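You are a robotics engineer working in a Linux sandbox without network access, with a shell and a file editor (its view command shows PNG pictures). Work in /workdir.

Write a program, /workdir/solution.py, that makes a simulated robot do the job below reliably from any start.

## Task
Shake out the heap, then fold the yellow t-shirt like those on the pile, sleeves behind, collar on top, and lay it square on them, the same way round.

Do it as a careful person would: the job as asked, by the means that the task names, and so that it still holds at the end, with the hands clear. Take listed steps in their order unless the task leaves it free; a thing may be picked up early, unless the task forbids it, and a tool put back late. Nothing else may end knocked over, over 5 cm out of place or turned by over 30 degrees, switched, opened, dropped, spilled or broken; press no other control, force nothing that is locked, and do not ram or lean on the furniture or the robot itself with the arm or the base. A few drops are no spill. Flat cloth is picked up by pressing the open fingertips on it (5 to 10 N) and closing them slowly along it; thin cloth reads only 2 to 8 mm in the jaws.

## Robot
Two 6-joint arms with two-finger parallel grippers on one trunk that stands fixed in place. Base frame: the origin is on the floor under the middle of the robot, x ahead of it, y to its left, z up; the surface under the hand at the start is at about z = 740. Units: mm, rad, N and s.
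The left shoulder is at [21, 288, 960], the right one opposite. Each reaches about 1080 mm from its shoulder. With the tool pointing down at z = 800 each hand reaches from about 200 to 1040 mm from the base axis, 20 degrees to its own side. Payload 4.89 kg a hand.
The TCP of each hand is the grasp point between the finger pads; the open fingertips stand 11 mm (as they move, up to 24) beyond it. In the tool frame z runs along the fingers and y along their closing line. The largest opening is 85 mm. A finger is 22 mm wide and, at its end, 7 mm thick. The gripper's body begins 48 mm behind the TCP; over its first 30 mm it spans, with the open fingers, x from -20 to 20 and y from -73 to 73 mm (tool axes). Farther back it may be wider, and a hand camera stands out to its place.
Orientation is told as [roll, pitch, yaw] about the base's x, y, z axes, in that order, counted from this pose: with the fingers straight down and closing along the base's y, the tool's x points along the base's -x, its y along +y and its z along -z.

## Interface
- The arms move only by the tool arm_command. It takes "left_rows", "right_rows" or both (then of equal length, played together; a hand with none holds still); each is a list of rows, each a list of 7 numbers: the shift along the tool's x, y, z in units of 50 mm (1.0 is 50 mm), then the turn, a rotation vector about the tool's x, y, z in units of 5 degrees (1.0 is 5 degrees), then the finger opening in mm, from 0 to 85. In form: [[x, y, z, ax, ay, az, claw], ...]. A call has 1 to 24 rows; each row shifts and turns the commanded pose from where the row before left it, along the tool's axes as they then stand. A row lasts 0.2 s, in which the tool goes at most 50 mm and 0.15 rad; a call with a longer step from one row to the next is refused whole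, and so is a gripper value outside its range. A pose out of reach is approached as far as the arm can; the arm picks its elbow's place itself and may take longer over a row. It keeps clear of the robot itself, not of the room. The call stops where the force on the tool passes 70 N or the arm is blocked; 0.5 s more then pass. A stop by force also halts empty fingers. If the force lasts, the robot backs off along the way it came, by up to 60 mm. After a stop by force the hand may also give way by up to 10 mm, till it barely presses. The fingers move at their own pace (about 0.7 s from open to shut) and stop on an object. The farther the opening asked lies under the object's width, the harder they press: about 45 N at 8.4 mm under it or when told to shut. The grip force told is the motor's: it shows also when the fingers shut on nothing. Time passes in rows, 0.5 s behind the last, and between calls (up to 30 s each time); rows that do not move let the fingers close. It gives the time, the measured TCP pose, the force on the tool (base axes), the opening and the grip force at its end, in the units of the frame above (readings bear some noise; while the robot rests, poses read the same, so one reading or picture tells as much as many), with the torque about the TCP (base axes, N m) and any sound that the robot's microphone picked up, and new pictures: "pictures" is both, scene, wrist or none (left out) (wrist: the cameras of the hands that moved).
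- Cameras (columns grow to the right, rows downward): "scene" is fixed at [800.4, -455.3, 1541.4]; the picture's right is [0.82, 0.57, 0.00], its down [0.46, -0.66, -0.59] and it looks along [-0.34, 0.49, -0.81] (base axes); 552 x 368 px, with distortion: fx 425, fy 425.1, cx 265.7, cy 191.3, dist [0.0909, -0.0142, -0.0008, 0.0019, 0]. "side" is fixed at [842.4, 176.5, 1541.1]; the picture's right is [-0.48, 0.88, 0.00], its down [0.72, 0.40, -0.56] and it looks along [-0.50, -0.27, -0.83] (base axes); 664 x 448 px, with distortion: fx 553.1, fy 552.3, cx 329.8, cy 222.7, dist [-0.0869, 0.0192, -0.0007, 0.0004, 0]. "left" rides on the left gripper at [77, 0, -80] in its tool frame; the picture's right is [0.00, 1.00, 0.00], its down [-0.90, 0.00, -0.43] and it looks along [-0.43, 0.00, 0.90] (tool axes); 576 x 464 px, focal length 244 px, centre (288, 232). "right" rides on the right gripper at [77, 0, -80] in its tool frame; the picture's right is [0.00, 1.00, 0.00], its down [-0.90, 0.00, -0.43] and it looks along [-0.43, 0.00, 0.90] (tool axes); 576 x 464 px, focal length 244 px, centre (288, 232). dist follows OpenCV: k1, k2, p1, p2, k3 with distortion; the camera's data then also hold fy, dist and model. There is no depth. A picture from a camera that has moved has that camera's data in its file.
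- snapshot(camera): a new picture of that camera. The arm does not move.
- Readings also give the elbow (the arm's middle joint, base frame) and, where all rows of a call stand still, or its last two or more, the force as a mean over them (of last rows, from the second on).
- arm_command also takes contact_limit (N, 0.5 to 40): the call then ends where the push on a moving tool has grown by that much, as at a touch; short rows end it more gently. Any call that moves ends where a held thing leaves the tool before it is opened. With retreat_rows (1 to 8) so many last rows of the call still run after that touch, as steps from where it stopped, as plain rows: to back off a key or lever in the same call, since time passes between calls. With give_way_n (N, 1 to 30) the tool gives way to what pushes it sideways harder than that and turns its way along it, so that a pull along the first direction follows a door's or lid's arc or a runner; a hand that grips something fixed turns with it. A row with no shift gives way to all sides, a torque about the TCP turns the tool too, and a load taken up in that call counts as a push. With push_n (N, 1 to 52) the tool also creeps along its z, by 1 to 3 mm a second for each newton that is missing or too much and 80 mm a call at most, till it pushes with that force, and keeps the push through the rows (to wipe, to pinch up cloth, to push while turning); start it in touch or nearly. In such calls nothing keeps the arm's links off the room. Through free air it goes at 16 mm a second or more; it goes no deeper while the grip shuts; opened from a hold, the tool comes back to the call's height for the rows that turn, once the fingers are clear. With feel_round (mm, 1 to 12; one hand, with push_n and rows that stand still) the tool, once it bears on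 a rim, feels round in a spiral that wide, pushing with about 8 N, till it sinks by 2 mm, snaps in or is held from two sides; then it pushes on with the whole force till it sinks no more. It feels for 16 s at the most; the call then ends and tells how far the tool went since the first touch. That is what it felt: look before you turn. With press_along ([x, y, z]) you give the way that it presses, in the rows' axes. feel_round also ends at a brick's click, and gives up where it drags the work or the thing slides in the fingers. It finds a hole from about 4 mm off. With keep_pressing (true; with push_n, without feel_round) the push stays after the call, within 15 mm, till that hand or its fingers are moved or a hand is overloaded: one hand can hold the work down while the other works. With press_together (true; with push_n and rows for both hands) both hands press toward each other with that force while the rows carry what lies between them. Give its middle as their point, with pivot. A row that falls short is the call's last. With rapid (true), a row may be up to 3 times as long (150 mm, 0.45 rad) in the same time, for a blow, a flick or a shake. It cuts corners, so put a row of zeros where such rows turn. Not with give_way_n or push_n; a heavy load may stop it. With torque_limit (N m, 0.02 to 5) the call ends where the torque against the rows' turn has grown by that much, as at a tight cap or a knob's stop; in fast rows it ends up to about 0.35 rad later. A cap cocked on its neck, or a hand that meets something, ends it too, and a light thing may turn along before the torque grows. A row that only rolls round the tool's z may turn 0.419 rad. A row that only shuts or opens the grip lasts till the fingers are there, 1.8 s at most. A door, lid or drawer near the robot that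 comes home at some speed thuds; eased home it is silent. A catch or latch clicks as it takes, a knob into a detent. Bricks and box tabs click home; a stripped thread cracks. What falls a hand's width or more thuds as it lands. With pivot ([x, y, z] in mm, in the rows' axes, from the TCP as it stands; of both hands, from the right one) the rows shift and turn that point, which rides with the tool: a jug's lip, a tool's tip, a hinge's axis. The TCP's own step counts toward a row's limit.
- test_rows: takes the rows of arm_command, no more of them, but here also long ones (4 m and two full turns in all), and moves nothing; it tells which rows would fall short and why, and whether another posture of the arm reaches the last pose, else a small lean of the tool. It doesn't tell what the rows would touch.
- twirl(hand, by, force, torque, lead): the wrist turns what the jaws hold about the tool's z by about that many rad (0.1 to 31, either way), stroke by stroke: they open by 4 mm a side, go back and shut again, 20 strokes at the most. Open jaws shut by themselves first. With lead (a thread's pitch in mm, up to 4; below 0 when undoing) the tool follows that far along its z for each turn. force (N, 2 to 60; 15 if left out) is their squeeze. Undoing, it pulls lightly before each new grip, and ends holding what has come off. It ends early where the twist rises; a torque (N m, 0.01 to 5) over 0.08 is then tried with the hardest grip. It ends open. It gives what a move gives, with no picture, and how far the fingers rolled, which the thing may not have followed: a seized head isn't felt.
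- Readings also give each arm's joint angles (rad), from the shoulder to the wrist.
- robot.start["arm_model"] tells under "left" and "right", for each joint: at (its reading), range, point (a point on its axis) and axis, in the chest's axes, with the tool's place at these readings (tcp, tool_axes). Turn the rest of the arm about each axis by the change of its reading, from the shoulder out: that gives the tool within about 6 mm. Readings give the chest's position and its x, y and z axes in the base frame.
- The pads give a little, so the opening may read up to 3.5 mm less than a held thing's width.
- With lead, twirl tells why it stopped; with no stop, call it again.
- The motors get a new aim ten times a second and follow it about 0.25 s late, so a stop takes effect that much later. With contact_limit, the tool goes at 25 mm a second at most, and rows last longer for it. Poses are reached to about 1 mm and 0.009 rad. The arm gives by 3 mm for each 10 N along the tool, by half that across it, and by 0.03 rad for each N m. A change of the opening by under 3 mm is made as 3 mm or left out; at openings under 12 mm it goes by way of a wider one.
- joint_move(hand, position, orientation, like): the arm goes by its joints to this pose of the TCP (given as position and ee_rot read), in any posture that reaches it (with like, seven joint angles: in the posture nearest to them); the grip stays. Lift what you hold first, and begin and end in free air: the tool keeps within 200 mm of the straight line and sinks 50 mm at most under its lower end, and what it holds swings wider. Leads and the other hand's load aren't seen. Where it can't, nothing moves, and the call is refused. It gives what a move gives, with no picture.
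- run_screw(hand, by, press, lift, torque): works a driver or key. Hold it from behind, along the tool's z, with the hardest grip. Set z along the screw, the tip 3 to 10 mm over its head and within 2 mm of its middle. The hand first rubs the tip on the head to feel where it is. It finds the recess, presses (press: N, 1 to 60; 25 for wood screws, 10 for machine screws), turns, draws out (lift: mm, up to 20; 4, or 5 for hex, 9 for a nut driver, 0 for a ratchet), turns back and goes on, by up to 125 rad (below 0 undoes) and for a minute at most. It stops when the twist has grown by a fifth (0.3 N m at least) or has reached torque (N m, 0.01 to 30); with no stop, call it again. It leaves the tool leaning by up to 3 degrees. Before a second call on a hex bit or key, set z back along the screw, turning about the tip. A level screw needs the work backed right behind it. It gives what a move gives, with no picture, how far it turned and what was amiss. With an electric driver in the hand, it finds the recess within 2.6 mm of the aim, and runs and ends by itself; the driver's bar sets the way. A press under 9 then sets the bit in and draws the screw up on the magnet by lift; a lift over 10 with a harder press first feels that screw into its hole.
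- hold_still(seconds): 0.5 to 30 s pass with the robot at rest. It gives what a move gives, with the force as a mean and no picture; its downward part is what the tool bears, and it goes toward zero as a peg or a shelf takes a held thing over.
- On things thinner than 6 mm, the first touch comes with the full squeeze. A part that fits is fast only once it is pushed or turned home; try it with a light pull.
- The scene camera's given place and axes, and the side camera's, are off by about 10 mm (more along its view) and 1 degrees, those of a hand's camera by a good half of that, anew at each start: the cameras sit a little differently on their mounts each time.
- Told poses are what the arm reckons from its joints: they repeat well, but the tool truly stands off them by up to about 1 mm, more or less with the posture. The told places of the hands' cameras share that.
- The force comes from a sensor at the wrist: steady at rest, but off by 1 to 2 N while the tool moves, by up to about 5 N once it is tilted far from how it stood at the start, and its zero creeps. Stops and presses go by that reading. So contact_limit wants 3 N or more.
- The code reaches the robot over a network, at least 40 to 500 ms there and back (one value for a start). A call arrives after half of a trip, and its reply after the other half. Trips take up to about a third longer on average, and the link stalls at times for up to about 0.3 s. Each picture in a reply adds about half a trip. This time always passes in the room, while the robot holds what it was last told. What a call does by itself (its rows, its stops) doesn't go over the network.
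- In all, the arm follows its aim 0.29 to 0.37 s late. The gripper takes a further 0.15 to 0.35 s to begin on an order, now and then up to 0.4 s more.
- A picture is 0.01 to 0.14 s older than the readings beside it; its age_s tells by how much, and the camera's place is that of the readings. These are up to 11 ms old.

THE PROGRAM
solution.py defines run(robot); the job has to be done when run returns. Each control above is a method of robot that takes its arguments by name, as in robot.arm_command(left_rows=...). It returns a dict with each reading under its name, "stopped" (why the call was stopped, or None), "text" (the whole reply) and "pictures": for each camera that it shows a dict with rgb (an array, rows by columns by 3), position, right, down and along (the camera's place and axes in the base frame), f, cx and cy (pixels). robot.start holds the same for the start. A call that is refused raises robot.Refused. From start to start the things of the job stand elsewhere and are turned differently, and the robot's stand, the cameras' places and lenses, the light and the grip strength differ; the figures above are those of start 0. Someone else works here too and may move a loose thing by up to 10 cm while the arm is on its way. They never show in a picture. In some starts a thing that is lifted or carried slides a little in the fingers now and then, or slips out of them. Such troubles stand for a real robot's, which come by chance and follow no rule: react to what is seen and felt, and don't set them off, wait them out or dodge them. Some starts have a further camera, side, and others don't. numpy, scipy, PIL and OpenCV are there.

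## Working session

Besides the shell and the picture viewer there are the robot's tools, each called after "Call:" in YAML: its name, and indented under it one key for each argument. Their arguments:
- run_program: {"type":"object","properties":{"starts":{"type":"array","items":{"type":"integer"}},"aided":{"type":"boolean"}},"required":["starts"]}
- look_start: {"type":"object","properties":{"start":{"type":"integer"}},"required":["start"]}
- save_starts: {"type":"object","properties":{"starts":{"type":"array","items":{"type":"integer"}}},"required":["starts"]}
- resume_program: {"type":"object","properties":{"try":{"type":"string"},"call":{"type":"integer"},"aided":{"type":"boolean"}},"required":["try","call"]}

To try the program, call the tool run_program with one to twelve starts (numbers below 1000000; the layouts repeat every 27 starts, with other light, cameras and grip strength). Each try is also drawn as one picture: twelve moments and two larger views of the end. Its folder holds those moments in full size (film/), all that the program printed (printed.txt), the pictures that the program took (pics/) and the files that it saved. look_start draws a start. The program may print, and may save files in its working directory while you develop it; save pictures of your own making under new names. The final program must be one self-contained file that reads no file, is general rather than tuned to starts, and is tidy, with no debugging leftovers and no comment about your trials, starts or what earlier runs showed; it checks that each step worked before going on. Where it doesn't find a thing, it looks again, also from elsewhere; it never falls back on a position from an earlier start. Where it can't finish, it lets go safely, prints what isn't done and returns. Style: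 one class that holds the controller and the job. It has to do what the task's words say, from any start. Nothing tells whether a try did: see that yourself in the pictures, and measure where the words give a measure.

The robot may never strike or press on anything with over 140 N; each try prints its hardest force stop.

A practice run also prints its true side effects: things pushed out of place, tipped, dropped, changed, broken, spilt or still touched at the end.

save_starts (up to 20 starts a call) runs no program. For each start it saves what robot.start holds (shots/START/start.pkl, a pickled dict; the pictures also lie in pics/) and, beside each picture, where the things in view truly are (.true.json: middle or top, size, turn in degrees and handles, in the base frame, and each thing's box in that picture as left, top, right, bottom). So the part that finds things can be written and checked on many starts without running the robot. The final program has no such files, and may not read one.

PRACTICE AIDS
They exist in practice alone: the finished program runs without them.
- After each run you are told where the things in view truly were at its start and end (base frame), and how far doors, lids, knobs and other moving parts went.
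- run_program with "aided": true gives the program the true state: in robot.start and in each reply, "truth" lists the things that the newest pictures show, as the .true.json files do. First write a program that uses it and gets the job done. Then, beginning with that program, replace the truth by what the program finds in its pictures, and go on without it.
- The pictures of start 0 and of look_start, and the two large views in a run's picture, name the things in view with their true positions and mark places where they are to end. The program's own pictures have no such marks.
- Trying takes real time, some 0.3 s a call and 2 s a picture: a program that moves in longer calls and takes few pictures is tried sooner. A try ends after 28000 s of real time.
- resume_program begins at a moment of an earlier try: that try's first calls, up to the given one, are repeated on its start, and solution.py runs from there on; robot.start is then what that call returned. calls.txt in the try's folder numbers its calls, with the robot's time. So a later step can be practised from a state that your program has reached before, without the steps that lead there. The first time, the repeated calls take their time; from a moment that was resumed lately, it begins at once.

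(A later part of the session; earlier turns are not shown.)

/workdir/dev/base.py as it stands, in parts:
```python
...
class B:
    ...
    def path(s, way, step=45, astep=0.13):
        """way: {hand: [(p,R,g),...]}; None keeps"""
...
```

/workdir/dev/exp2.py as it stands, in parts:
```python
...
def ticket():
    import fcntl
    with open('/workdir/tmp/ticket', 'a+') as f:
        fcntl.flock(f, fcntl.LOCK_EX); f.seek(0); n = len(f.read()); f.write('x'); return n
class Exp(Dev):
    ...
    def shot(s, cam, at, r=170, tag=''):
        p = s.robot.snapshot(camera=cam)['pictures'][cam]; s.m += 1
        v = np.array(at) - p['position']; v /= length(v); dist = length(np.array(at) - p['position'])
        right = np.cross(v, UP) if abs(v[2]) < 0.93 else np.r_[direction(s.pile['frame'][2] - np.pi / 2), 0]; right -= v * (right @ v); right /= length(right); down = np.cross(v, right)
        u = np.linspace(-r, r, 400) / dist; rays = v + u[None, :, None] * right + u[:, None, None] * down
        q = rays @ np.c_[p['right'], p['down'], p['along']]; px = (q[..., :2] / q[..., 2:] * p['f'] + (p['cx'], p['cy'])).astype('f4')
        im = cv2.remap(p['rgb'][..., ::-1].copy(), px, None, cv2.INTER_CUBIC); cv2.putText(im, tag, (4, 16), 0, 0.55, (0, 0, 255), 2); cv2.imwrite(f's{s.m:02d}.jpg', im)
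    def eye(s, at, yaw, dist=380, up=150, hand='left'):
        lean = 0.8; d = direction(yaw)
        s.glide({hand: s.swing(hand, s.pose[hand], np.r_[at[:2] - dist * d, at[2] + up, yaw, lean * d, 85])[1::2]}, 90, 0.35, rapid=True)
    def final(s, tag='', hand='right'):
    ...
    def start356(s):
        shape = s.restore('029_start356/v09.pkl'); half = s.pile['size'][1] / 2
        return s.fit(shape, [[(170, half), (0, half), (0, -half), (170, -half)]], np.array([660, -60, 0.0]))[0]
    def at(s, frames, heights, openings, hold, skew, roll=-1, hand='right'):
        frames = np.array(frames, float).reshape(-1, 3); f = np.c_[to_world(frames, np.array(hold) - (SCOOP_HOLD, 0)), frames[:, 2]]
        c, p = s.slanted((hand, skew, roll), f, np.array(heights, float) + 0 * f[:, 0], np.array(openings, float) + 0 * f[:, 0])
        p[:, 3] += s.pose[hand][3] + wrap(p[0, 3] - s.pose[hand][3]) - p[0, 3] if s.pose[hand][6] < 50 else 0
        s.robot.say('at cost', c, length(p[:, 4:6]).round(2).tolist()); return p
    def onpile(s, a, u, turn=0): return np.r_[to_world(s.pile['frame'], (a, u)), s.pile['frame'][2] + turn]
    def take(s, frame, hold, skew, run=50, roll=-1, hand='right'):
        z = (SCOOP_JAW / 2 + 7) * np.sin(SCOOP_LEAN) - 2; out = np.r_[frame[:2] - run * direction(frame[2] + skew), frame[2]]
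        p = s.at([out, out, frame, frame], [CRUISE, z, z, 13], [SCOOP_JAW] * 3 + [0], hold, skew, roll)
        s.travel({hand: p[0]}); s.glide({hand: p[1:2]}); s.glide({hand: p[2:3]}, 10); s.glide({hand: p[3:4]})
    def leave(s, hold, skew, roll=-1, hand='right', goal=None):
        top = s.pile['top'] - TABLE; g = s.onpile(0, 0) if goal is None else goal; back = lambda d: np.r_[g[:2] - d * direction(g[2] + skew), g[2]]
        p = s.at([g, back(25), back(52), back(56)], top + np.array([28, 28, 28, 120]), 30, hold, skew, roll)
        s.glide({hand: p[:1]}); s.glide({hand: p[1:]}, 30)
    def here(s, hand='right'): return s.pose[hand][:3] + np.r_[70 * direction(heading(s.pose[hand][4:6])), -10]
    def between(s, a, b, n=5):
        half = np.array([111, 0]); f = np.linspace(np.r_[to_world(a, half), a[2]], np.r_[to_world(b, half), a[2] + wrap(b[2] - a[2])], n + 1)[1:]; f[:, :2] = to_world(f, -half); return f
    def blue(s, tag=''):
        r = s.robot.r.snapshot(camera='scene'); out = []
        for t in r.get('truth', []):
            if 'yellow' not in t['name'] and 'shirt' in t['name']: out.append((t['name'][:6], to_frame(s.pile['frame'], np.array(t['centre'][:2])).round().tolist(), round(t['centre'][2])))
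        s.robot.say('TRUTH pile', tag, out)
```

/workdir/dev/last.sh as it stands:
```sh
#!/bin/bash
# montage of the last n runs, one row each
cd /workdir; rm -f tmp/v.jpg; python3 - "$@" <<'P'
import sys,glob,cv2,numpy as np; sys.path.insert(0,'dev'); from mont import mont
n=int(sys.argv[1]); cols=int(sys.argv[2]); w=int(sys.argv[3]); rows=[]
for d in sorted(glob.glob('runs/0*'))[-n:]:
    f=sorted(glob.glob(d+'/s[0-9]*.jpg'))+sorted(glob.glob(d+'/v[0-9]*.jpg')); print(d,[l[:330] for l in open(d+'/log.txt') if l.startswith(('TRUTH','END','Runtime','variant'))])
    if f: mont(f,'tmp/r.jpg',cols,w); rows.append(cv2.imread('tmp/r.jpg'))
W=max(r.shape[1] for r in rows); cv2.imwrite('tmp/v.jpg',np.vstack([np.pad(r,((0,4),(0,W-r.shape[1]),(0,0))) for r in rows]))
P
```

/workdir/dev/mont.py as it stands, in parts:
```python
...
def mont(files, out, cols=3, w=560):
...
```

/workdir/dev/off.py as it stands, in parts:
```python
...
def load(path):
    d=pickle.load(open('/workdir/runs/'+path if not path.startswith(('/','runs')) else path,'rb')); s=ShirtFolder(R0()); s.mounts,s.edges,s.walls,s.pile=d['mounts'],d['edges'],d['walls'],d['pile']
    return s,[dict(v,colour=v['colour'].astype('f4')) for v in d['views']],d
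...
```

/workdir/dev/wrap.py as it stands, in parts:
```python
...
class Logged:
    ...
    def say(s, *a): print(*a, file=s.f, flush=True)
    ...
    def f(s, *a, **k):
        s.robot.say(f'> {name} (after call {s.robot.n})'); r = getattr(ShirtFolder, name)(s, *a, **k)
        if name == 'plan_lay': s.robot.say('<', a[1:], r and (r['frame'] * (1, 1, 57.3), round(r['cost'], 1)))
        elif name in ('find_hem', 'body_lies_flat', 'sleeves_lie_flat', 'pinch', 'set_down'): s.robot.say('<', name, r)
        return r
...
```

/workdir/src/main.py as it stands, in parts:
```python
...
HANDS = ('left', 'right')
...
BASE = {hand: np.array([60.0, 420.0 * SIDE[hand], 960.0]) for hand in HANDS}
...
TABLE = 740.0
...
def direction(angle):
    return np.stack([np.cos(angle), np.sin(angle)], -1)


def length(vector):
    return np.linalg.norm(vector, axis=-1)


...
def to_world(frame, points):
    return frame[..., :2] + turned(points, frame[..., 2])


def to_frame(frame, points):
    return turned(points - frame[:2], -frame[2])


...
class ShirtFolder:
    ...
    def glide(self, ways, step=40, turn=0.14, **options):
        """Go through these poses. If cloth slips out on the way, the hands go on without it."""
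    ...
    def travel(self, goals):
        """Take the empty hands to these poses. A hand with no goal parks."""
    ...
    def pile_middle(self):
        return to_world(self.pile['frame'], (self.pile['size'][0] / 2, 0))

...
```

View /workdir/tmp/v.jpg

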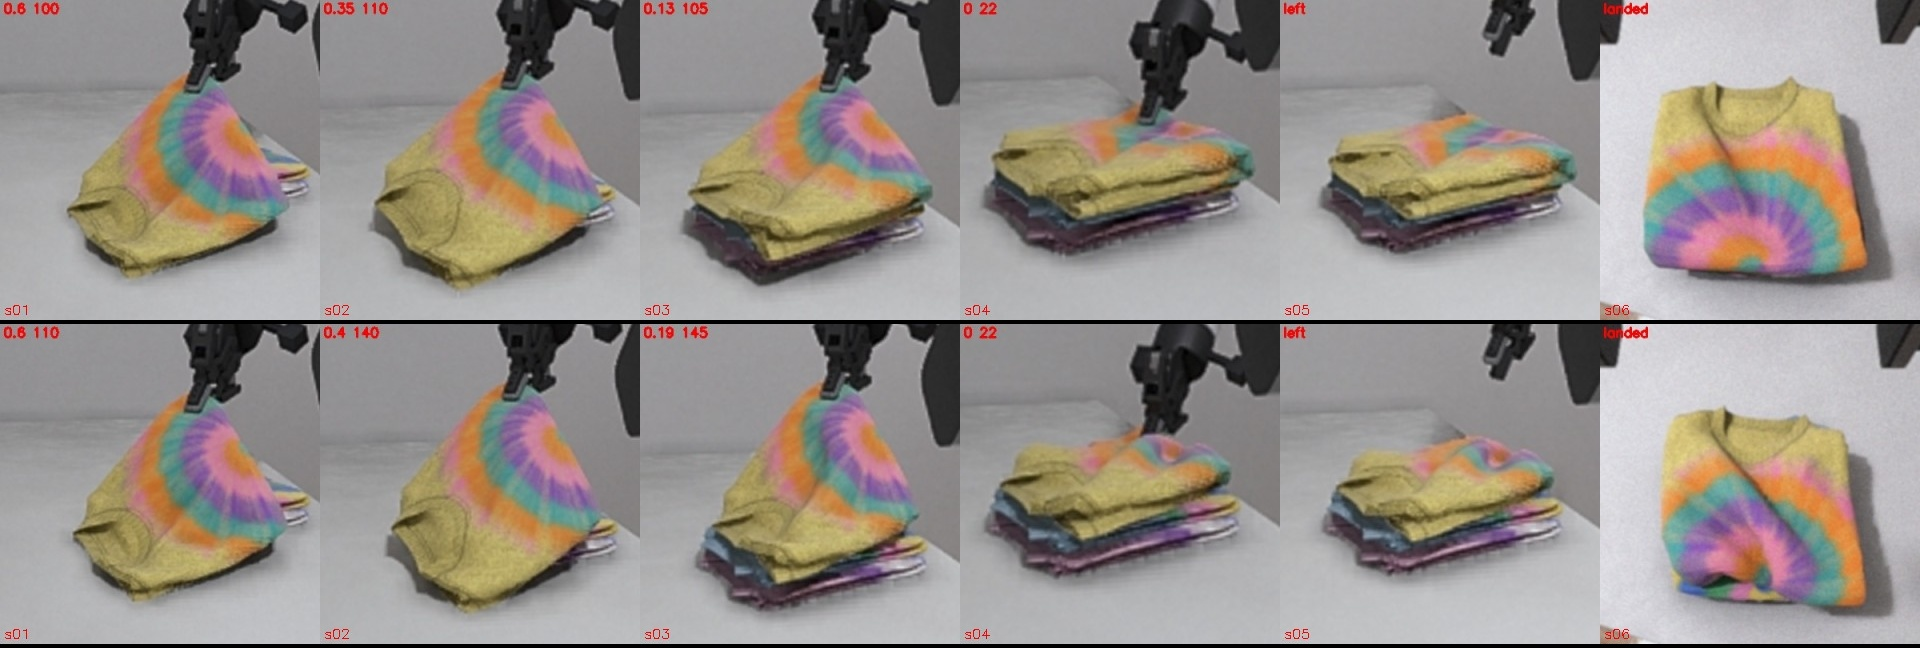

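```bash
cd /workdir
grep -n "T \[\|^>\|fit" runs/029_start356/log.txt | cut -c1-230 | tail -32; cat dev/mock.py; cat dev/v11.py
```

```text
49:> pinch (after call 52)
56:> set_down (after call 58)
64:   T [[841, 79, 750], [838, -217, 744], [523, -329, 748], [489, 93, 757], [422, -93, 744]] box [[523, -329], [849, -228], [847, 78], [491, 122]] 774.0 0.97
65:> find_hem (after call 68)
66:   fit 4 [434.1 -25.2 -15.2] 9.6 39.5
67:   fit 4 [ 641.9 -278.8  107.5] 20.5 97.9
68:   fit 4 [854.1 -77.2 181.8] 1.6 10.8
70:> body_lies_flat (after call 68)
71:   fit 4 [854.1 -77.2 181.9] 1.7 10.9
73:   fit 4 [854.1 -77.2 181.9] 1.7 10.9
76:> fold (after call 68)
77:> pinch (after call 68)
82:> set_down (after call 71)
90:   T [[845, -33, 752], [840, -206, 744], [526, -321, 748], [503, -91, 750], [424, -83, 742]] box [[526, -321], [862, -205], [855, 30], [438, -7]] 778.0 0.78
91:   fit 3 [856.1 -63.8 182.7] 1.1 10.3
93:> fold (after call 81)
94:> pinch (after call 81)
99:> set_down (after call 84)
107:   T [[847, -45, 752], [847, -121, 746], [521, -55, 762], [502, -85, 754], [426, -97, 742]] box [[440, -172], [864, -162], [857, 17], [447, -1]] 776.0 0.57
108:   fit 4 [859.8 -74.6 182.3] 3.3 8.7
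110:> slide (after call 94)
117:   T [[846, 25, 754], [846, -109, 745], [523, -50, 762], [504, -80, 754], [426, -89, 742]] box [[445, -170], [865, -149], [846, 54], [450, 7]] 775.0 0.59
118:   fit 4 [856.  -59.3 184.7] 5.3 18.1
119:> fold_top (after call 104)
120:> fold (after call 104)
121:> pinch (after call 104)
126:> set_down (after call 107)
134:   T [[854, 6, 748], [835, -118, 744], [752, -115, 748], [734, 18, 752], [872, -55, 742]] box [[656, -157], [851, -165], [850, 45], [661, 41]] 780.0 0.31
135:   fit 4 [651.9 -62.8 359.2] 6.7 14.5
136:> stack (after call 117)
139:   T [[854, 6, 748], [835, -118, 744], [752, -115, 748], [734, 18, 752], [872, -55, 742]] box [[656, -157], [851, -165], [850, 45], [661, 41]] 780.0 0.31
152:   T [[882, -324, 788], [939, -388, 785], [896, -462, 790], [792, -412, 795], [906, -338, 783]] box [[753, -442], [882, -567], [987, -397], [853, -299]] 826.0 0.26
import sys,glob,pickle,time,warnings,traceback; sys.path[:0]=['/workdir/dev','/workdir/src']
warnings.simplefilter('ignore')
from main import *
np.set_printoptions(precision=1,suppress=True,linewidth=200)
class Robot:
    class Refused(Exception): pass
    def __init__(s,n):
        s.start=pickle.load(open(f'/workdir/shots/{n}/start.pkl','rb')); s.t=0; s.n=0
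        s.p={h:np.array(s.start[h+'_position']) for h in HANDS}; s.R={h:Rotation.from_euler('xyz',s.start[h+'_ee_rot']).as_matrix()@POINTING_DOWN for h in HANDS}; s.g={h:85 for h in HANDS}
    def reply(s,stopped=None):
        r=dict(stopped=stopped,text='',time_s=s.t,pictures=s.start['pictures'])
        for h in HANDS:
            r[h+'_position']=s.p[h].tolist(); r[h+'_ee_rot']=Rotation.from_matrix(s.R[h]@POINTING_DOWN).as_euler('xyz').tolist(); r[h+'_finger_gap']=max(s.g[h],3); r[h+'_wrist_force']=[0,0,0]
        return r
    def arm_command(s,**k):
        s.n+=1; m=3 if k.get('rapid') else 1; hs=[h for h in HANDS if h+'_rows' in k]; n=len(k[hs[0]+'_rows']); assert 1<=n<=24 and all(len(k[h+'_rows'])==n for h in hs)
        for i in range(n):
            for h in hs:
                r=np.array(k[h+'_rows'][i]); v=np.radians(r[3:6]*5)
                if length(r[:3])>m or length(v)>0.15*m or not 0<=r[6]<=85: raise s.Refused(f'row {r}')
                s.p[h]=s.p[h]+s.R[h]@r[:3]*50; s.R[h]=s.R[h]@Rotation.from_rotvec(v).as_matrix(); s.g[h]=r[6]
            s.t+=.2
            if 'contact_limit' in k and length(s.p['left']-s.p['right'])>400: return s.reply('changed by as much as was asked')
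        s.t+=.7; return s.reply()
    def snapshot(s,camera): return s.reply()
    def hold_still(s,seconds): s.t+=seconds; return s.reply()
def sym(P): P=np.array(P,float); return np.r_[P,P[::-1]*(1,-1)]
FLAT=sym([(0,154),(250,158),(255,180),(330,208),(385,145),(425,52),(436,48)])
class M(ShirtFolder):
    def setup(s,L,up): s.L=L; s.up=up; t=L['tips']; s.f=np.r_[t.mean(0),heading(t[0]-t[1])]; s.poly=np.array([(120,0),(60,60),(-60,60),(-120,0),(-60,-60),(60,-60)],float); s.pr=False; s.log=[]; s.low=99; s.folds=0; s.hist=[]
    def survey(s,views): s.edges=s.L['edges']; s.walls=s.L['walls']; s.shirt_place=s.L['heap']; P=s.L['pile']; return to_world(P['frame'],(110,0))
    def measure_pile(s,v,p): return dict(s.L['pile'],top=778,size=np.array([222.,185.]))
    def picture(s,h): return None
    def draw(s,path):
        im=np.full((700,700,3),255,'u1'); P=lambda p: np.round(np.c_[350-np.array(p,float).reshape(-1,2)[:,1]/3,600-np.array(p,float).reshape(-1,2)[:,0]/3]).astype('i4')
        E=s.edges; cs=[np.linalg.solve(E[[k,k-1],:2],E[[k,k-1],2]) for k in range(4)]; cv2.polylines(im,[P(cs)],True,(0,0,0))
        for h in HANDS:
            for r in (5,300,900): cv2.circle(im,tuple(P(BASE[h][:2])[0].tolist()),r//3,(200,200,200))
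        z=s.pile['size']; cv2.fillPoly(im,[P(to_world(s.pile['frame'],np.array([(0,1),(2,1),(2.3,0),(2,-1),(0,-1)])*z/2))],(255,150,100))
        for i,q in enumerate(s.hist): cv2.polylines(im,[P(q)],True,[(0,0,255),(0,150,0),(255,0,0),(0,150,200),(200,0,200)][i%5],1+(i==len(s.hist)-1))
        if getattr(s,'way',None) is not None: cv2.polylines(im,[P(s.way)],False,(0,0,0),2)
        cv2.putText(im,path,(5,20),0,0.6,(0,0,0),1); cv2.imwrite('/workdir/tmp/'+path+'.png',im)
    def command(s,paths,**k):
        s.low=min(s.low,s.margin(paths)); return super().command(paths,**k)
    def measure_shirt(s,v,place):
        s.hist.append(to_world(s.f,s.poly)); grid=grid_around(place,440,CELL); m=np.zeros(grid.shape[:2],'u1'); cv2.fillPoly(m,[((to_world(s.f,s.poly)-grid[0,0])/CELL).round().astype('i4')],1); m=m>0
        d=ndimage.distance_transform_edt(m)-ndimage.distance_transform_edt(~m)
        return dict(cells=grid[m],printed=(length(to_frame(s.f,grid[m])-(235,0))<150)&s.pr,origin=grid[0,0],depth=ndimage.gaussian_filter(d,1)*CELL)
    def plan_lay(s,*a):
        t=time.process_time(); r=super().plan_lay(*a); s.log.append(f"{len(a[0])}{'H' if a[2] else 'c'}{'F' if a[3] else ''} {time.process_time()-t:.0f}s "+(f"{r['cost']:.0f} ({r['frame'][0]:.0f},{r['frame'][1]:.0f},{np.degrees(r['frame'][2]):.0f})" if r else 'NONE')); s.flip=a[1]; s.grips=a[0]; return r
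    def shake_and_lay(s,lay,stretch):
        r=super().shake_and_lay(lay,stretch); tr=list(lay['plan'].values())
        if len(tr)==1: s.f=lay['frame']; s.poly=np.array([(0,0),(100,60),(250,50),(330,0),(250,-50),(100,-60)],float); return r
        first_left=to_frame(lay['frame'],tr[0][-3,:2])[1]>0
        if stretch:
            isA=length(s.grips[0,:2]-s.L['tips'][0])<length(s.grips[0,:2]-s.L['tips'][1])
            s.f=np.r_[to_world(lay['frame'],(265,0)),lay['frame'][2]+np.pi]; s.poly=sym([(0,154),(220,158),(250,200),(285,215)]); s.pr=bool(first_left==isA)==s.up
        else: s.f=lay['frame']; s.poly=FLAT; s.pr=s.pr==bool(first_left)
        s.f=s.f+s.random.normal(size=3)*(8,8,0.04)
        return r
    def plan_slide(s,*a):
        t=time.process_time(); r=super().plan_slide(*a); s.goal=r and r[0]
        if r: s.log.append(f"slide{a[1]} {time.process_time()-t:.0f}s ({r[0][0]:.0f},{r[0][1]:.0f},{np.degrees(r[0][2]):.0f})")
        return r
    def slide(s,plan): super().slide(plan); s.f=s.goal
    def plan_stacking(s,*a):
        t=time.process_time(); r=super().plan_stacking(*a); s.way=r[1] and list(r[1].values())[0][:,:2]; s.log.append(f"stack {time.process_time()-t:.0f}s {r[0]:.0f}"+''.join(f" {h} lean {length(p[:,4:6]).min():.1f} skew {wrap(heading(p[0,4:6])-a[0][2]):.1f}" for h,p in (r[1] or {}).items())); return r
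    def fold(s,plan):
        s.log.append(f'f{plan and len(plan)}'); r=super().fold(plan); s.folds+=len(plan); p=to_frame(s.f,list(plan.values())[0][0,:2])
        if s.folds in (2,4): s.poly=np.c_[s.poly[:,0],np.minimum(s.poly[:,1],92) if p[1]>0 else np.maximum(s.poly[:,1],-92)]
        if s.folds>4: s.poly=np.array([(-22,50),(0,92),(201,92),(201,-92),(0,-92),(-22,-50)],float)
        return r
if __name__=='__main__':
    LS=pickle.load(open('/workdir/dev/layouts.pkl','rb'))
    for n in [int(a) for a in sys.argv[1:]] or LS:
        for up in (True,False):
            r=Robot(n); s=M(r); s.setup(LS[n],up); t=time.time()
            try: s.run()
            except Exception: traceback.print_exc()
            s.draw(f'm{n:02d}{"FT"[up]}'); print(n,up,f'sim {r.t:.0f} low {s.low:.0f}',' | '.join(s.log),flush=True)
STARTS = [351, 352, 363, 364, 358, 377, 366, 371, 360, 370, 356, 353]
def variant(cls):
    global ARC, SHOULDER_INSET, SLIDE_PUSH, MAX_LAYS, SHOULDER_HOLD
    i = STARTS.index(startno()); MAX_LAYS = 4
    if i % 3 == 1: ARC = ((0.15, 0.33), (0.5, 0.42), (0.85, 0.24))
    SHOULDER_INSET = [10, 2][i % 2]; SLIDE_PUSH = [4, 2.5, 6][i % 3]
    solo = {0: (18, 1), 2: (70, 1), 3: (18, -1), 4: (120, 1), 8: (18, 1), 9: (60, 1), 11: (100, 1)}.get(i)
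    one_top = i in (1, 5); slide = i in (0, 3, 4, 7, 10)
    class V(cls):
        sides = 0; slid = 0; real = 0
        def fold_sides(s, shape, frame):
            s.real = 1; s.robot.say('variant', solo, one_top, slide, ARC, SHOULDER_INSET, SLIDE_PUSH); folded = []
            for side in sorted((1, -1), key=lambda side: s.side_cost(frame, side)):
                cells = to_frame(frame, shape['cells']); along = solo[0] if solo and folded else 18
                edge = s.farthest(cells, (0, side), abs(cells[:, 0] - along) < 10)[1]
                cuff = s.cuffs(shape, frame)[int(side < 0)] - (4, side * CUFF_INSET)
                tracks = s.side_fold(side, (along, edge), cuff); plans = s.plan_side(frame, tracks)[1]
                if solo and folded: plans = [s.arrange([t])[1] for t in s.placed(frame, tracks)][::solo[1]]
                s.robot.say('side', side, edge, cuff, len(plans))
                for plan in plans:
                    s.fold(plan) or s.fold(plan)
                folded.append(side); shape, frame = s.follow(frame, folded)
            return s.bring_in_reach(shape, frame, folded)
        def top_cost(s, frame):
            c = super().top_cost(frame)
            if s.real and slide and not s.slid:
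                s.home = getattr(s, 'home', frame)
                if length(to_world(frame, (218, 0)) - to_world(s.home, (218, 0))) < 55 or abs(frame[2] - s.home[2]) < 0.15: return np.inf
            return c
        def slide(s, plan):
            s.slid = 1; s.robot.say('slide', {h: t[:, :4].tolist() for h, t in plan.items()}); super().slide(plan)
        def fold_top(s, shape, frame):
            if one_top:
                cells = to_frame(frame, shape['cells']); top, hem = [s.farthest(cells, (way, 0), abs(cells[:, 1]) < 6)[0] for way in (1, -1)]
                t = s.fold_track((top - 4, 0), (-1, 0), top - 4 - hem - SHOULDER_LANDING, 8)
                s.fold(s.arrange(s.placed(frame, [t]))[1]); return s.find_packet(s.packet_frame(frame))
            return super().fold_top(shape, frame)
        def stack(s, frame):
            super().stack(frame); s.robot.say('TRUTH', s.robot.last)
    return V
```

```bash
cd /workdir; python3 - <<'E'
import pickle,numpy as np,sys
sys.path.insert(0,'src')
from main import *
np.set_printoptions(precision=0,suppress=True,linewidth=200)
L=pickle.load(open('dev/layouts.pkl','rb'))
print(type(L), list(L)[:3] if isinstance(L,dict) else len(L))
k0=list(L)[0]; print({k:(type(v)) for k,v in L[k0].items()})
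for k in sorted(L):
    d=L[k]; p=d['pile']; f=p['frame']; e=d['edges']
    c=to_world(f,(111,0))
    room=[]
    for ang in (0,np.pi/2,np.pi,-np.pi/2):
        dd=direction(f[2]+ang); t=[(x[2]-c@x[:2])/(dd@x[:2]) for x in e if dd@x[:2]>0.3]; room.append(min(t))
    print(k,c,round(np.degrees(f[2])),'room ahead,left,back,right',np.array(room),'dist L,R',np.array([length(c-BASE[h][:2]) for h in HANDS]), 'shirt',to_frame(f,np.array(d.get('shirt_place',d.get('place',[0,0])))))
E
```

```text
<class 'dict'> [0, 1, 2]
{'edges': <class 'numpy.ndarray'>, 'walls': <class 'numpy.ndarray'>, 'pile': <class 'dict'>, 'heap': <class 'numpy.ndarray'>, 'tips': <class 'numpy.ndarray'>}
0 [ 398. -513.] 345 room ahead,left,back,right [ 657.  622.  171. 1684.] dist L,R [992. 350.] shirt [-406.  393.]
1 [ 482. -576.] 355 room ahead,left,back,right [ 597.  716.  200. 1634.] dist L,R [1082.  450.] shirt [-417.  535.]
2 [974. 320.] 90 room ahead,left,back,right [ 608.  612.  188. 1636.] dist L,R [ 919. 1176.] shirt [-209.  974.]
3 [ 559. -547.] 345 room ahead,left,back,right [ 645.  707.  182. 1694.] dist L,R [1088.  515.] shirt [-569.  386.]
4 [ 965. -431.] 34 room ahead,left,back,right [ 613.  636.  197. 1668.] dist L,R [1243.  906.] shirt [-448.  898.]
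5 [ 857. -426.] 61 room ahead,left,back,right [ 655.  673.  174. 1706.] dist L,R [1162.  797.] shirt [ 75. 957.]
6 [ 932. -480.] 42 room ahead,left,back,right [ 608.  687.  183. 1643.] dist L,R [1253.  874.] shirt [-261.  980.]
7 [ 470. -422.] 8 room ahead,left,back,right [ 618.  666.  190. 1634.] dist L,R [937. 410.] shirt [-296.  483.]
8 [ 811. -360.] 78 room ahead,left,back,right [ 725.  334.  216. 1120.] dist L,R [1083.  754.] shirt [293. 869.]
9 [949. 302.] 98 room ahead,left,back,right [633. 689. 171. 731.] dist L,R [ 897. 1145.] shirt [-57. 982.]
10 [ 917. -404.] 43 room ahead,left,back,right [ 614.  671.  177. 1643.] dist L,R [1189.  858.] shirt [-291.  918.]
11 [ 868. -432.] 49 room ahead,left,back,right [ 619.  706.  178. 1643.] dist L,R [1175.  808.] shirt [-130.  940.]
12 [ 414. -598.] 10 room ahead,left,back,right [ 629.  697.  185. 1634.] dist L,R [1078.  396.] shirt [-188.  663.]
13 [341. -93.] 5 room ahead,left,back,right [639. 632. 154. 782.] dist L,R [585. 431.] shirt [-221.  120.]
14 [ 890. -435.] 28 room ahead,left,back,right [ 631.  705.  200. 1717.] dist L,R [1191.  830.] shirt [-470.  802.]
15 [ 951. -499.] 24 room ahead,left,back,right [652. 759. 198. 527.] dist L,R [1280.  895.] shirt [-549.  848.]
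16 [ 956. -450.] 45 room ahead,left,back,right [ 625.  681.  175. 1642.] dist L,R [1249.  896.] shirt [-247.  994.]
17 [ 938. -374.] 52 room ahead,left,back,right [ 640.  667.  165. 1654.] dist L,R [1184.  879.] shirt [-176.  968.]
18 [900. 320.] 90 room ahead,left,back,right [ 612.  638.  188. 1630.] dist L,R [ 846. 1119.] shirt [-209.  900.]
19 [ 961. -511.] 64 room ahead,left,back,right [ 643.  552.  195. 1714.] dist L,R [1295.  905.] shirt [ 148. 1087.]
20 [ 956. -492.] 42 room ahead,left,back,right [ 596.  713.  195. 1633.] dist L,R [1278.  899.] shirt [-274. 1003.]
21 [941. 301.] 106 room ahead,left,back,right [ 655.  656.  176. 1692.] dist L,R [ 889. 1138.] shirt [ 86. 987.]
22 [ 881. -419.] 23 room ahead,left,back,right [648. 705. 206. 524.] dist L,R [1174.  821.] shirt [-530.  736.]
23 [ 892. -450.] 30 room ahead,left,back,right [ 639.  659.  185. 1702.] dist L,R [1203.  832.] shirt [-440.  833.]
24 [ 534. -554.] 356 room ahead,left,back,right [ 605.  643.  202. 1624.] dist L,R [1083.  493.] shirt [-457.  519.]
25 [ 910. -476.] 43 room ahead,left,back,right [ 619.  718.  177. 1646.] dist L,R [1235.  852.] shirt [-237.  966.]
26 [ 587. -581.] 15 room ahead,left,back,right [ 616.  743.  211. 1673.] dist L,R [1131.  551.] shirt [-310.  711.]
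```

```bash
cd /workdir; cat > dev/x7.py <<'E'
def variant(cls):
    k = ticket()
    class V(Exp):
        def run(s):
            frame = s.start356(); hand = 'right'; top = s.pile['top'] - TABLE; s.robot.say('variant', k, frame, to_frame(s.pile['frame'], frame[:2]))
            frame[:2] = to_world(frame, (3, 3))
            side, skew = [(1, -1.1), (-1, -0.3)][k]; hold = (27, side * 68)
            prof = ((0.85, 70), (0.6, 94), (0.35, 100), (0.14, 92), (0.045, 52), (0, 22))
            s.take(frame, hold, skew)
            if k == 0:
                s.glide({hand: s.at(s.between(frame, s.onpile(300, 60), 4), [13, 13, 13, 13], 0, hold, skew)}, 35); s.eye(np.array([900, -200, 760]), -0.7, 380, 190); s.shot('left', s.here(), 220, tag='mid')
                s.glide({hand: s.at(s.between(s.onpile(300, 60), s.onpile(255, -200), 4), [13, 13, 13, 30], 0, hold, skew)}, 35)
            else:
                s.eye(np.array([770, -60, 760]), -1.2, 330, 190); s.shot('left', s.here(), tag='shut')
                s.glide({hand: s.at(s.between(frame, s.onpile(250, 200)), [13, 13, 20, 35, top + 25], 0, hold, skew)}, 35)
            s.eye(np.array([860, -300, 780]), -0.9, 380, 170); s.shot('left', s.here(), 220, tag='behind')
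            for i, (t, h) in enumerate(prof):
                s.glide({hand: s.at([s.onpile(230 * t, -side * 185 * t)], top + h, 0, hold, skew)}, 30)
                if i in (2, 5): s.shot('left', s.here() - (0, 0, h / 2), tag=f'{t} {h}')
            s.leave(hold, skew)
            s.shot('left', np.r_[s.pile_middle(), 790], tag='left'); s.travel({hand: s.pose[hand]}); s.final('landed'); s.blue('end')
    return V
E
rm -f tmp/ticket; cat src/main.py dev/wrap.py dev/exp2.py dev/x7.py > solution.py
```

```text
(no output)
```

Call:
resume_program:
  try: "029_start356"
  call: 123
  aided: true

```text
start 356: the program ran to its end; ended at 250 s after 5 calls; force stops 0; side effects: tee is still touched; picture: runs/038_start356/film.png
truly, at the start (base frame, mm): yellow tie-dyed t-shirt middle [646.0, 0.0, 774.0], its own corners (two of the hem, then the upper outer ends) [[704.0, 55.0, 742.0], [655.0, 2.0, 741.0], [548.0, 46.0, 741.0], [736.0, -26.0, 741.0]], the middle of its top edge [563.0, -36.0, 748.0], 20% lying open
truly, at the end (base frame, mm): yellow tie-dyed t-shirt middle [749.0, -59.0, 753.0], its own corners (two of the hem, then the upper outer ends) [[854.0, 7.0, 748.0], [835.0, -118.0, 744.0], [752.0, -114.0, 748.0], [733.0, 18.0, 750.0]], the middle of its top edge [870.0, -53.0, 742.0], 30% lying open
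Traceback (most recent call last):
  File "solution.py", line 1335, in run
    try: variant(Dev)(r).run()
         ~~~~~~~~~~~~~~~~~~~^^
  File "solution.py", line 1415, in run
    s.glide({hand: s.at(s.between(frame, s.onpile(300, 60), 4), [13, 13, 13, 13], 0, hold, skew)}, 35); s.eye(np.array([900, -200, 760]), -0.7, 380, 190); s.shot('left', s.here(), 220, tag='mid')
    ~~~~~~~^^^^^^^^^^^^^^^^^^^^^^^^^^^^^^^^^^^^^^^^^^^^^^^^^^^^^^^^^^^^^^^^^^^^^^^^^^^^^^^^^^^^^^^^^^^
  File "solution.py", line 263, in glide
    raise RuntimeError('the way is not clear')
RuntimeError: the way is not clear
```

Call:
resume_program:
  try: "029_start356"
  call: 123
  aided: true

```text
start 356: the program ran to its end; ended at 280 s after 27 calls; force stops 0; side effects: none; picture: runs/039_start356/film.png
truly, at the start (base frame, mm): yellow tie-dyed t-shirt middle [646.0, 0.0, 774.0], its own corners (two of the hem, then the upper outer ends) [[704.0, 55.0, 742.0], [655.0, 2.0, 741.0], [548.0, 46.0, 741.0], [736.0, -26.0, 741.0]], the middle of its top edge [563.0, -36.0, 748.0], 20% lying open
truly, at the end (base frame, mm): yellow tie-dyed t-shirt middle [844.0, -437.0, 796.0], its own corners (two of the hem, then the upper outer ends) [[830.0, -308.0, 790.0], [925.0, -378.0, 785.0], [891.0, -458.0, 790.0], [763.0, -412.0, 792.0]], the middle of its top edge [891.0, -332.0, 787.0], 29% lying open; folded blue t-shirt middle [858.0, -424.0, 771.0], turned -29.0 degrees; folded pink t-shirt middle [858.0, -414.0, 750.0], turned -30.0 degrees
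```

```bash
cd /workdir; bash dev/last.sh 2 6 320; grep -h "at cost" runs/038*/log.txt runs/039*/log.txt
```

```text
runs/038_start356 ['variant 0 [652. -63.  -0.] [331.  356.2]\n', 'RuntimeError: the way is not clear\n', 'END real 29\n']
runs/039_start356 ['variant 1 [652. -63.  -0.] [331.  356.2]\n', 'TRUTH landed top 824.0 box [[8.0, 90.0], [9.0, -102.0], [208.0, -81.0], [202.0, 119.0]] own [[204.0, 81.0], [189.0, -36.0], [103.0, -45.0], [80.0, 89.0], [213.0, 16.0]] z 796.0\n', 'TRUTH blue [858.0, -424.0, 771.0] -29.0\n', "TRUTH pile end [('folded', [116.0, 0.0], 771), ('folded', [125.0, 5.0], 750)]\n", 'END real 247\n']
at cost 0.00033993651406921677 [0.8, 0.8, 0.8, 0.8]
at cost 0.3619553534851295 [0.81, 0.8, 0.8, 0.8]
at cost 0.0 [0.8, 0.8, 0.8, 0.8]
at cost 0.0 [0.8, 0.8, 0.8, 0.8, 0.8]
at cost 0.0 [0.8]
at cost 0.0 [0.8]
at cost 0.0 [0.8]
at cost 0.0 [0.8]
at cost 0.0 [0.8]
at cost 0.0 [0.8]
at cost 0.0 [0.8, 0.8, 0.8, 0.8]
```

View /workdir/tmp/v.jpg

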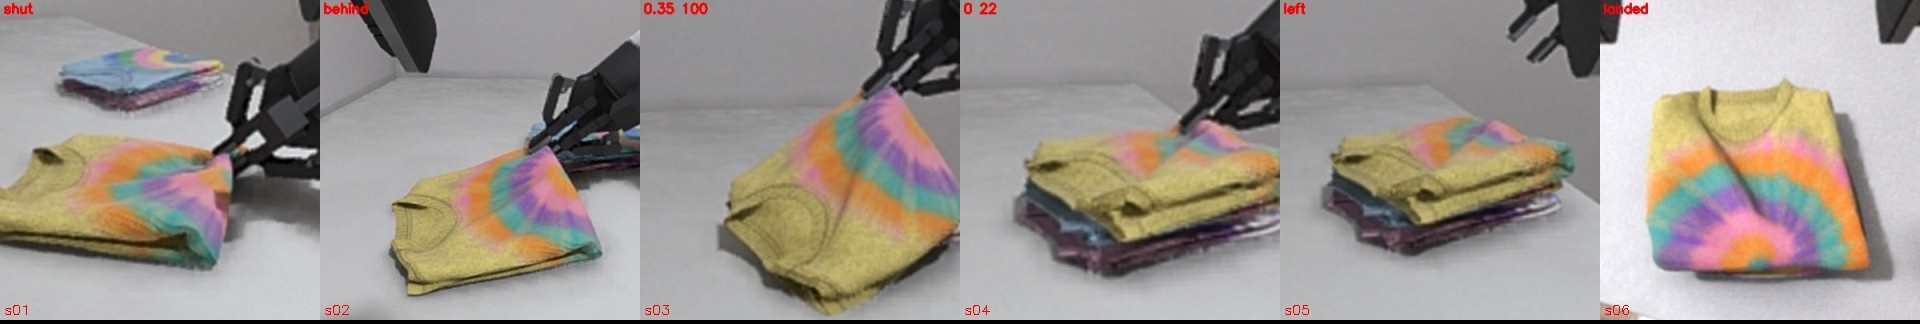

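```bash
cd /workdir; python3 - <<'E'
import sys,glob,cv2,numpy as np; sys.path.insert(0,'dev'); from mont import mont
rows=[]
for n in (356,371,363,353,370,366):
    f=sorted(glob.glob(f'runs/029_start{n}/v[0-9]*.jpg'))[2:10]
    mont(f,'tmp/r.jpg',8,245); rows.append(cv2.imread('tmp/r.jpg'))
W=max(r.shape[1] for r in rows); cv2.imwrite('tmp/v.jpg',np.vstack([np.pad(r,((0,2),(0,W-r.shape[1]),(0,0))) for r in rows]))
E
```

```text
(no output)
```

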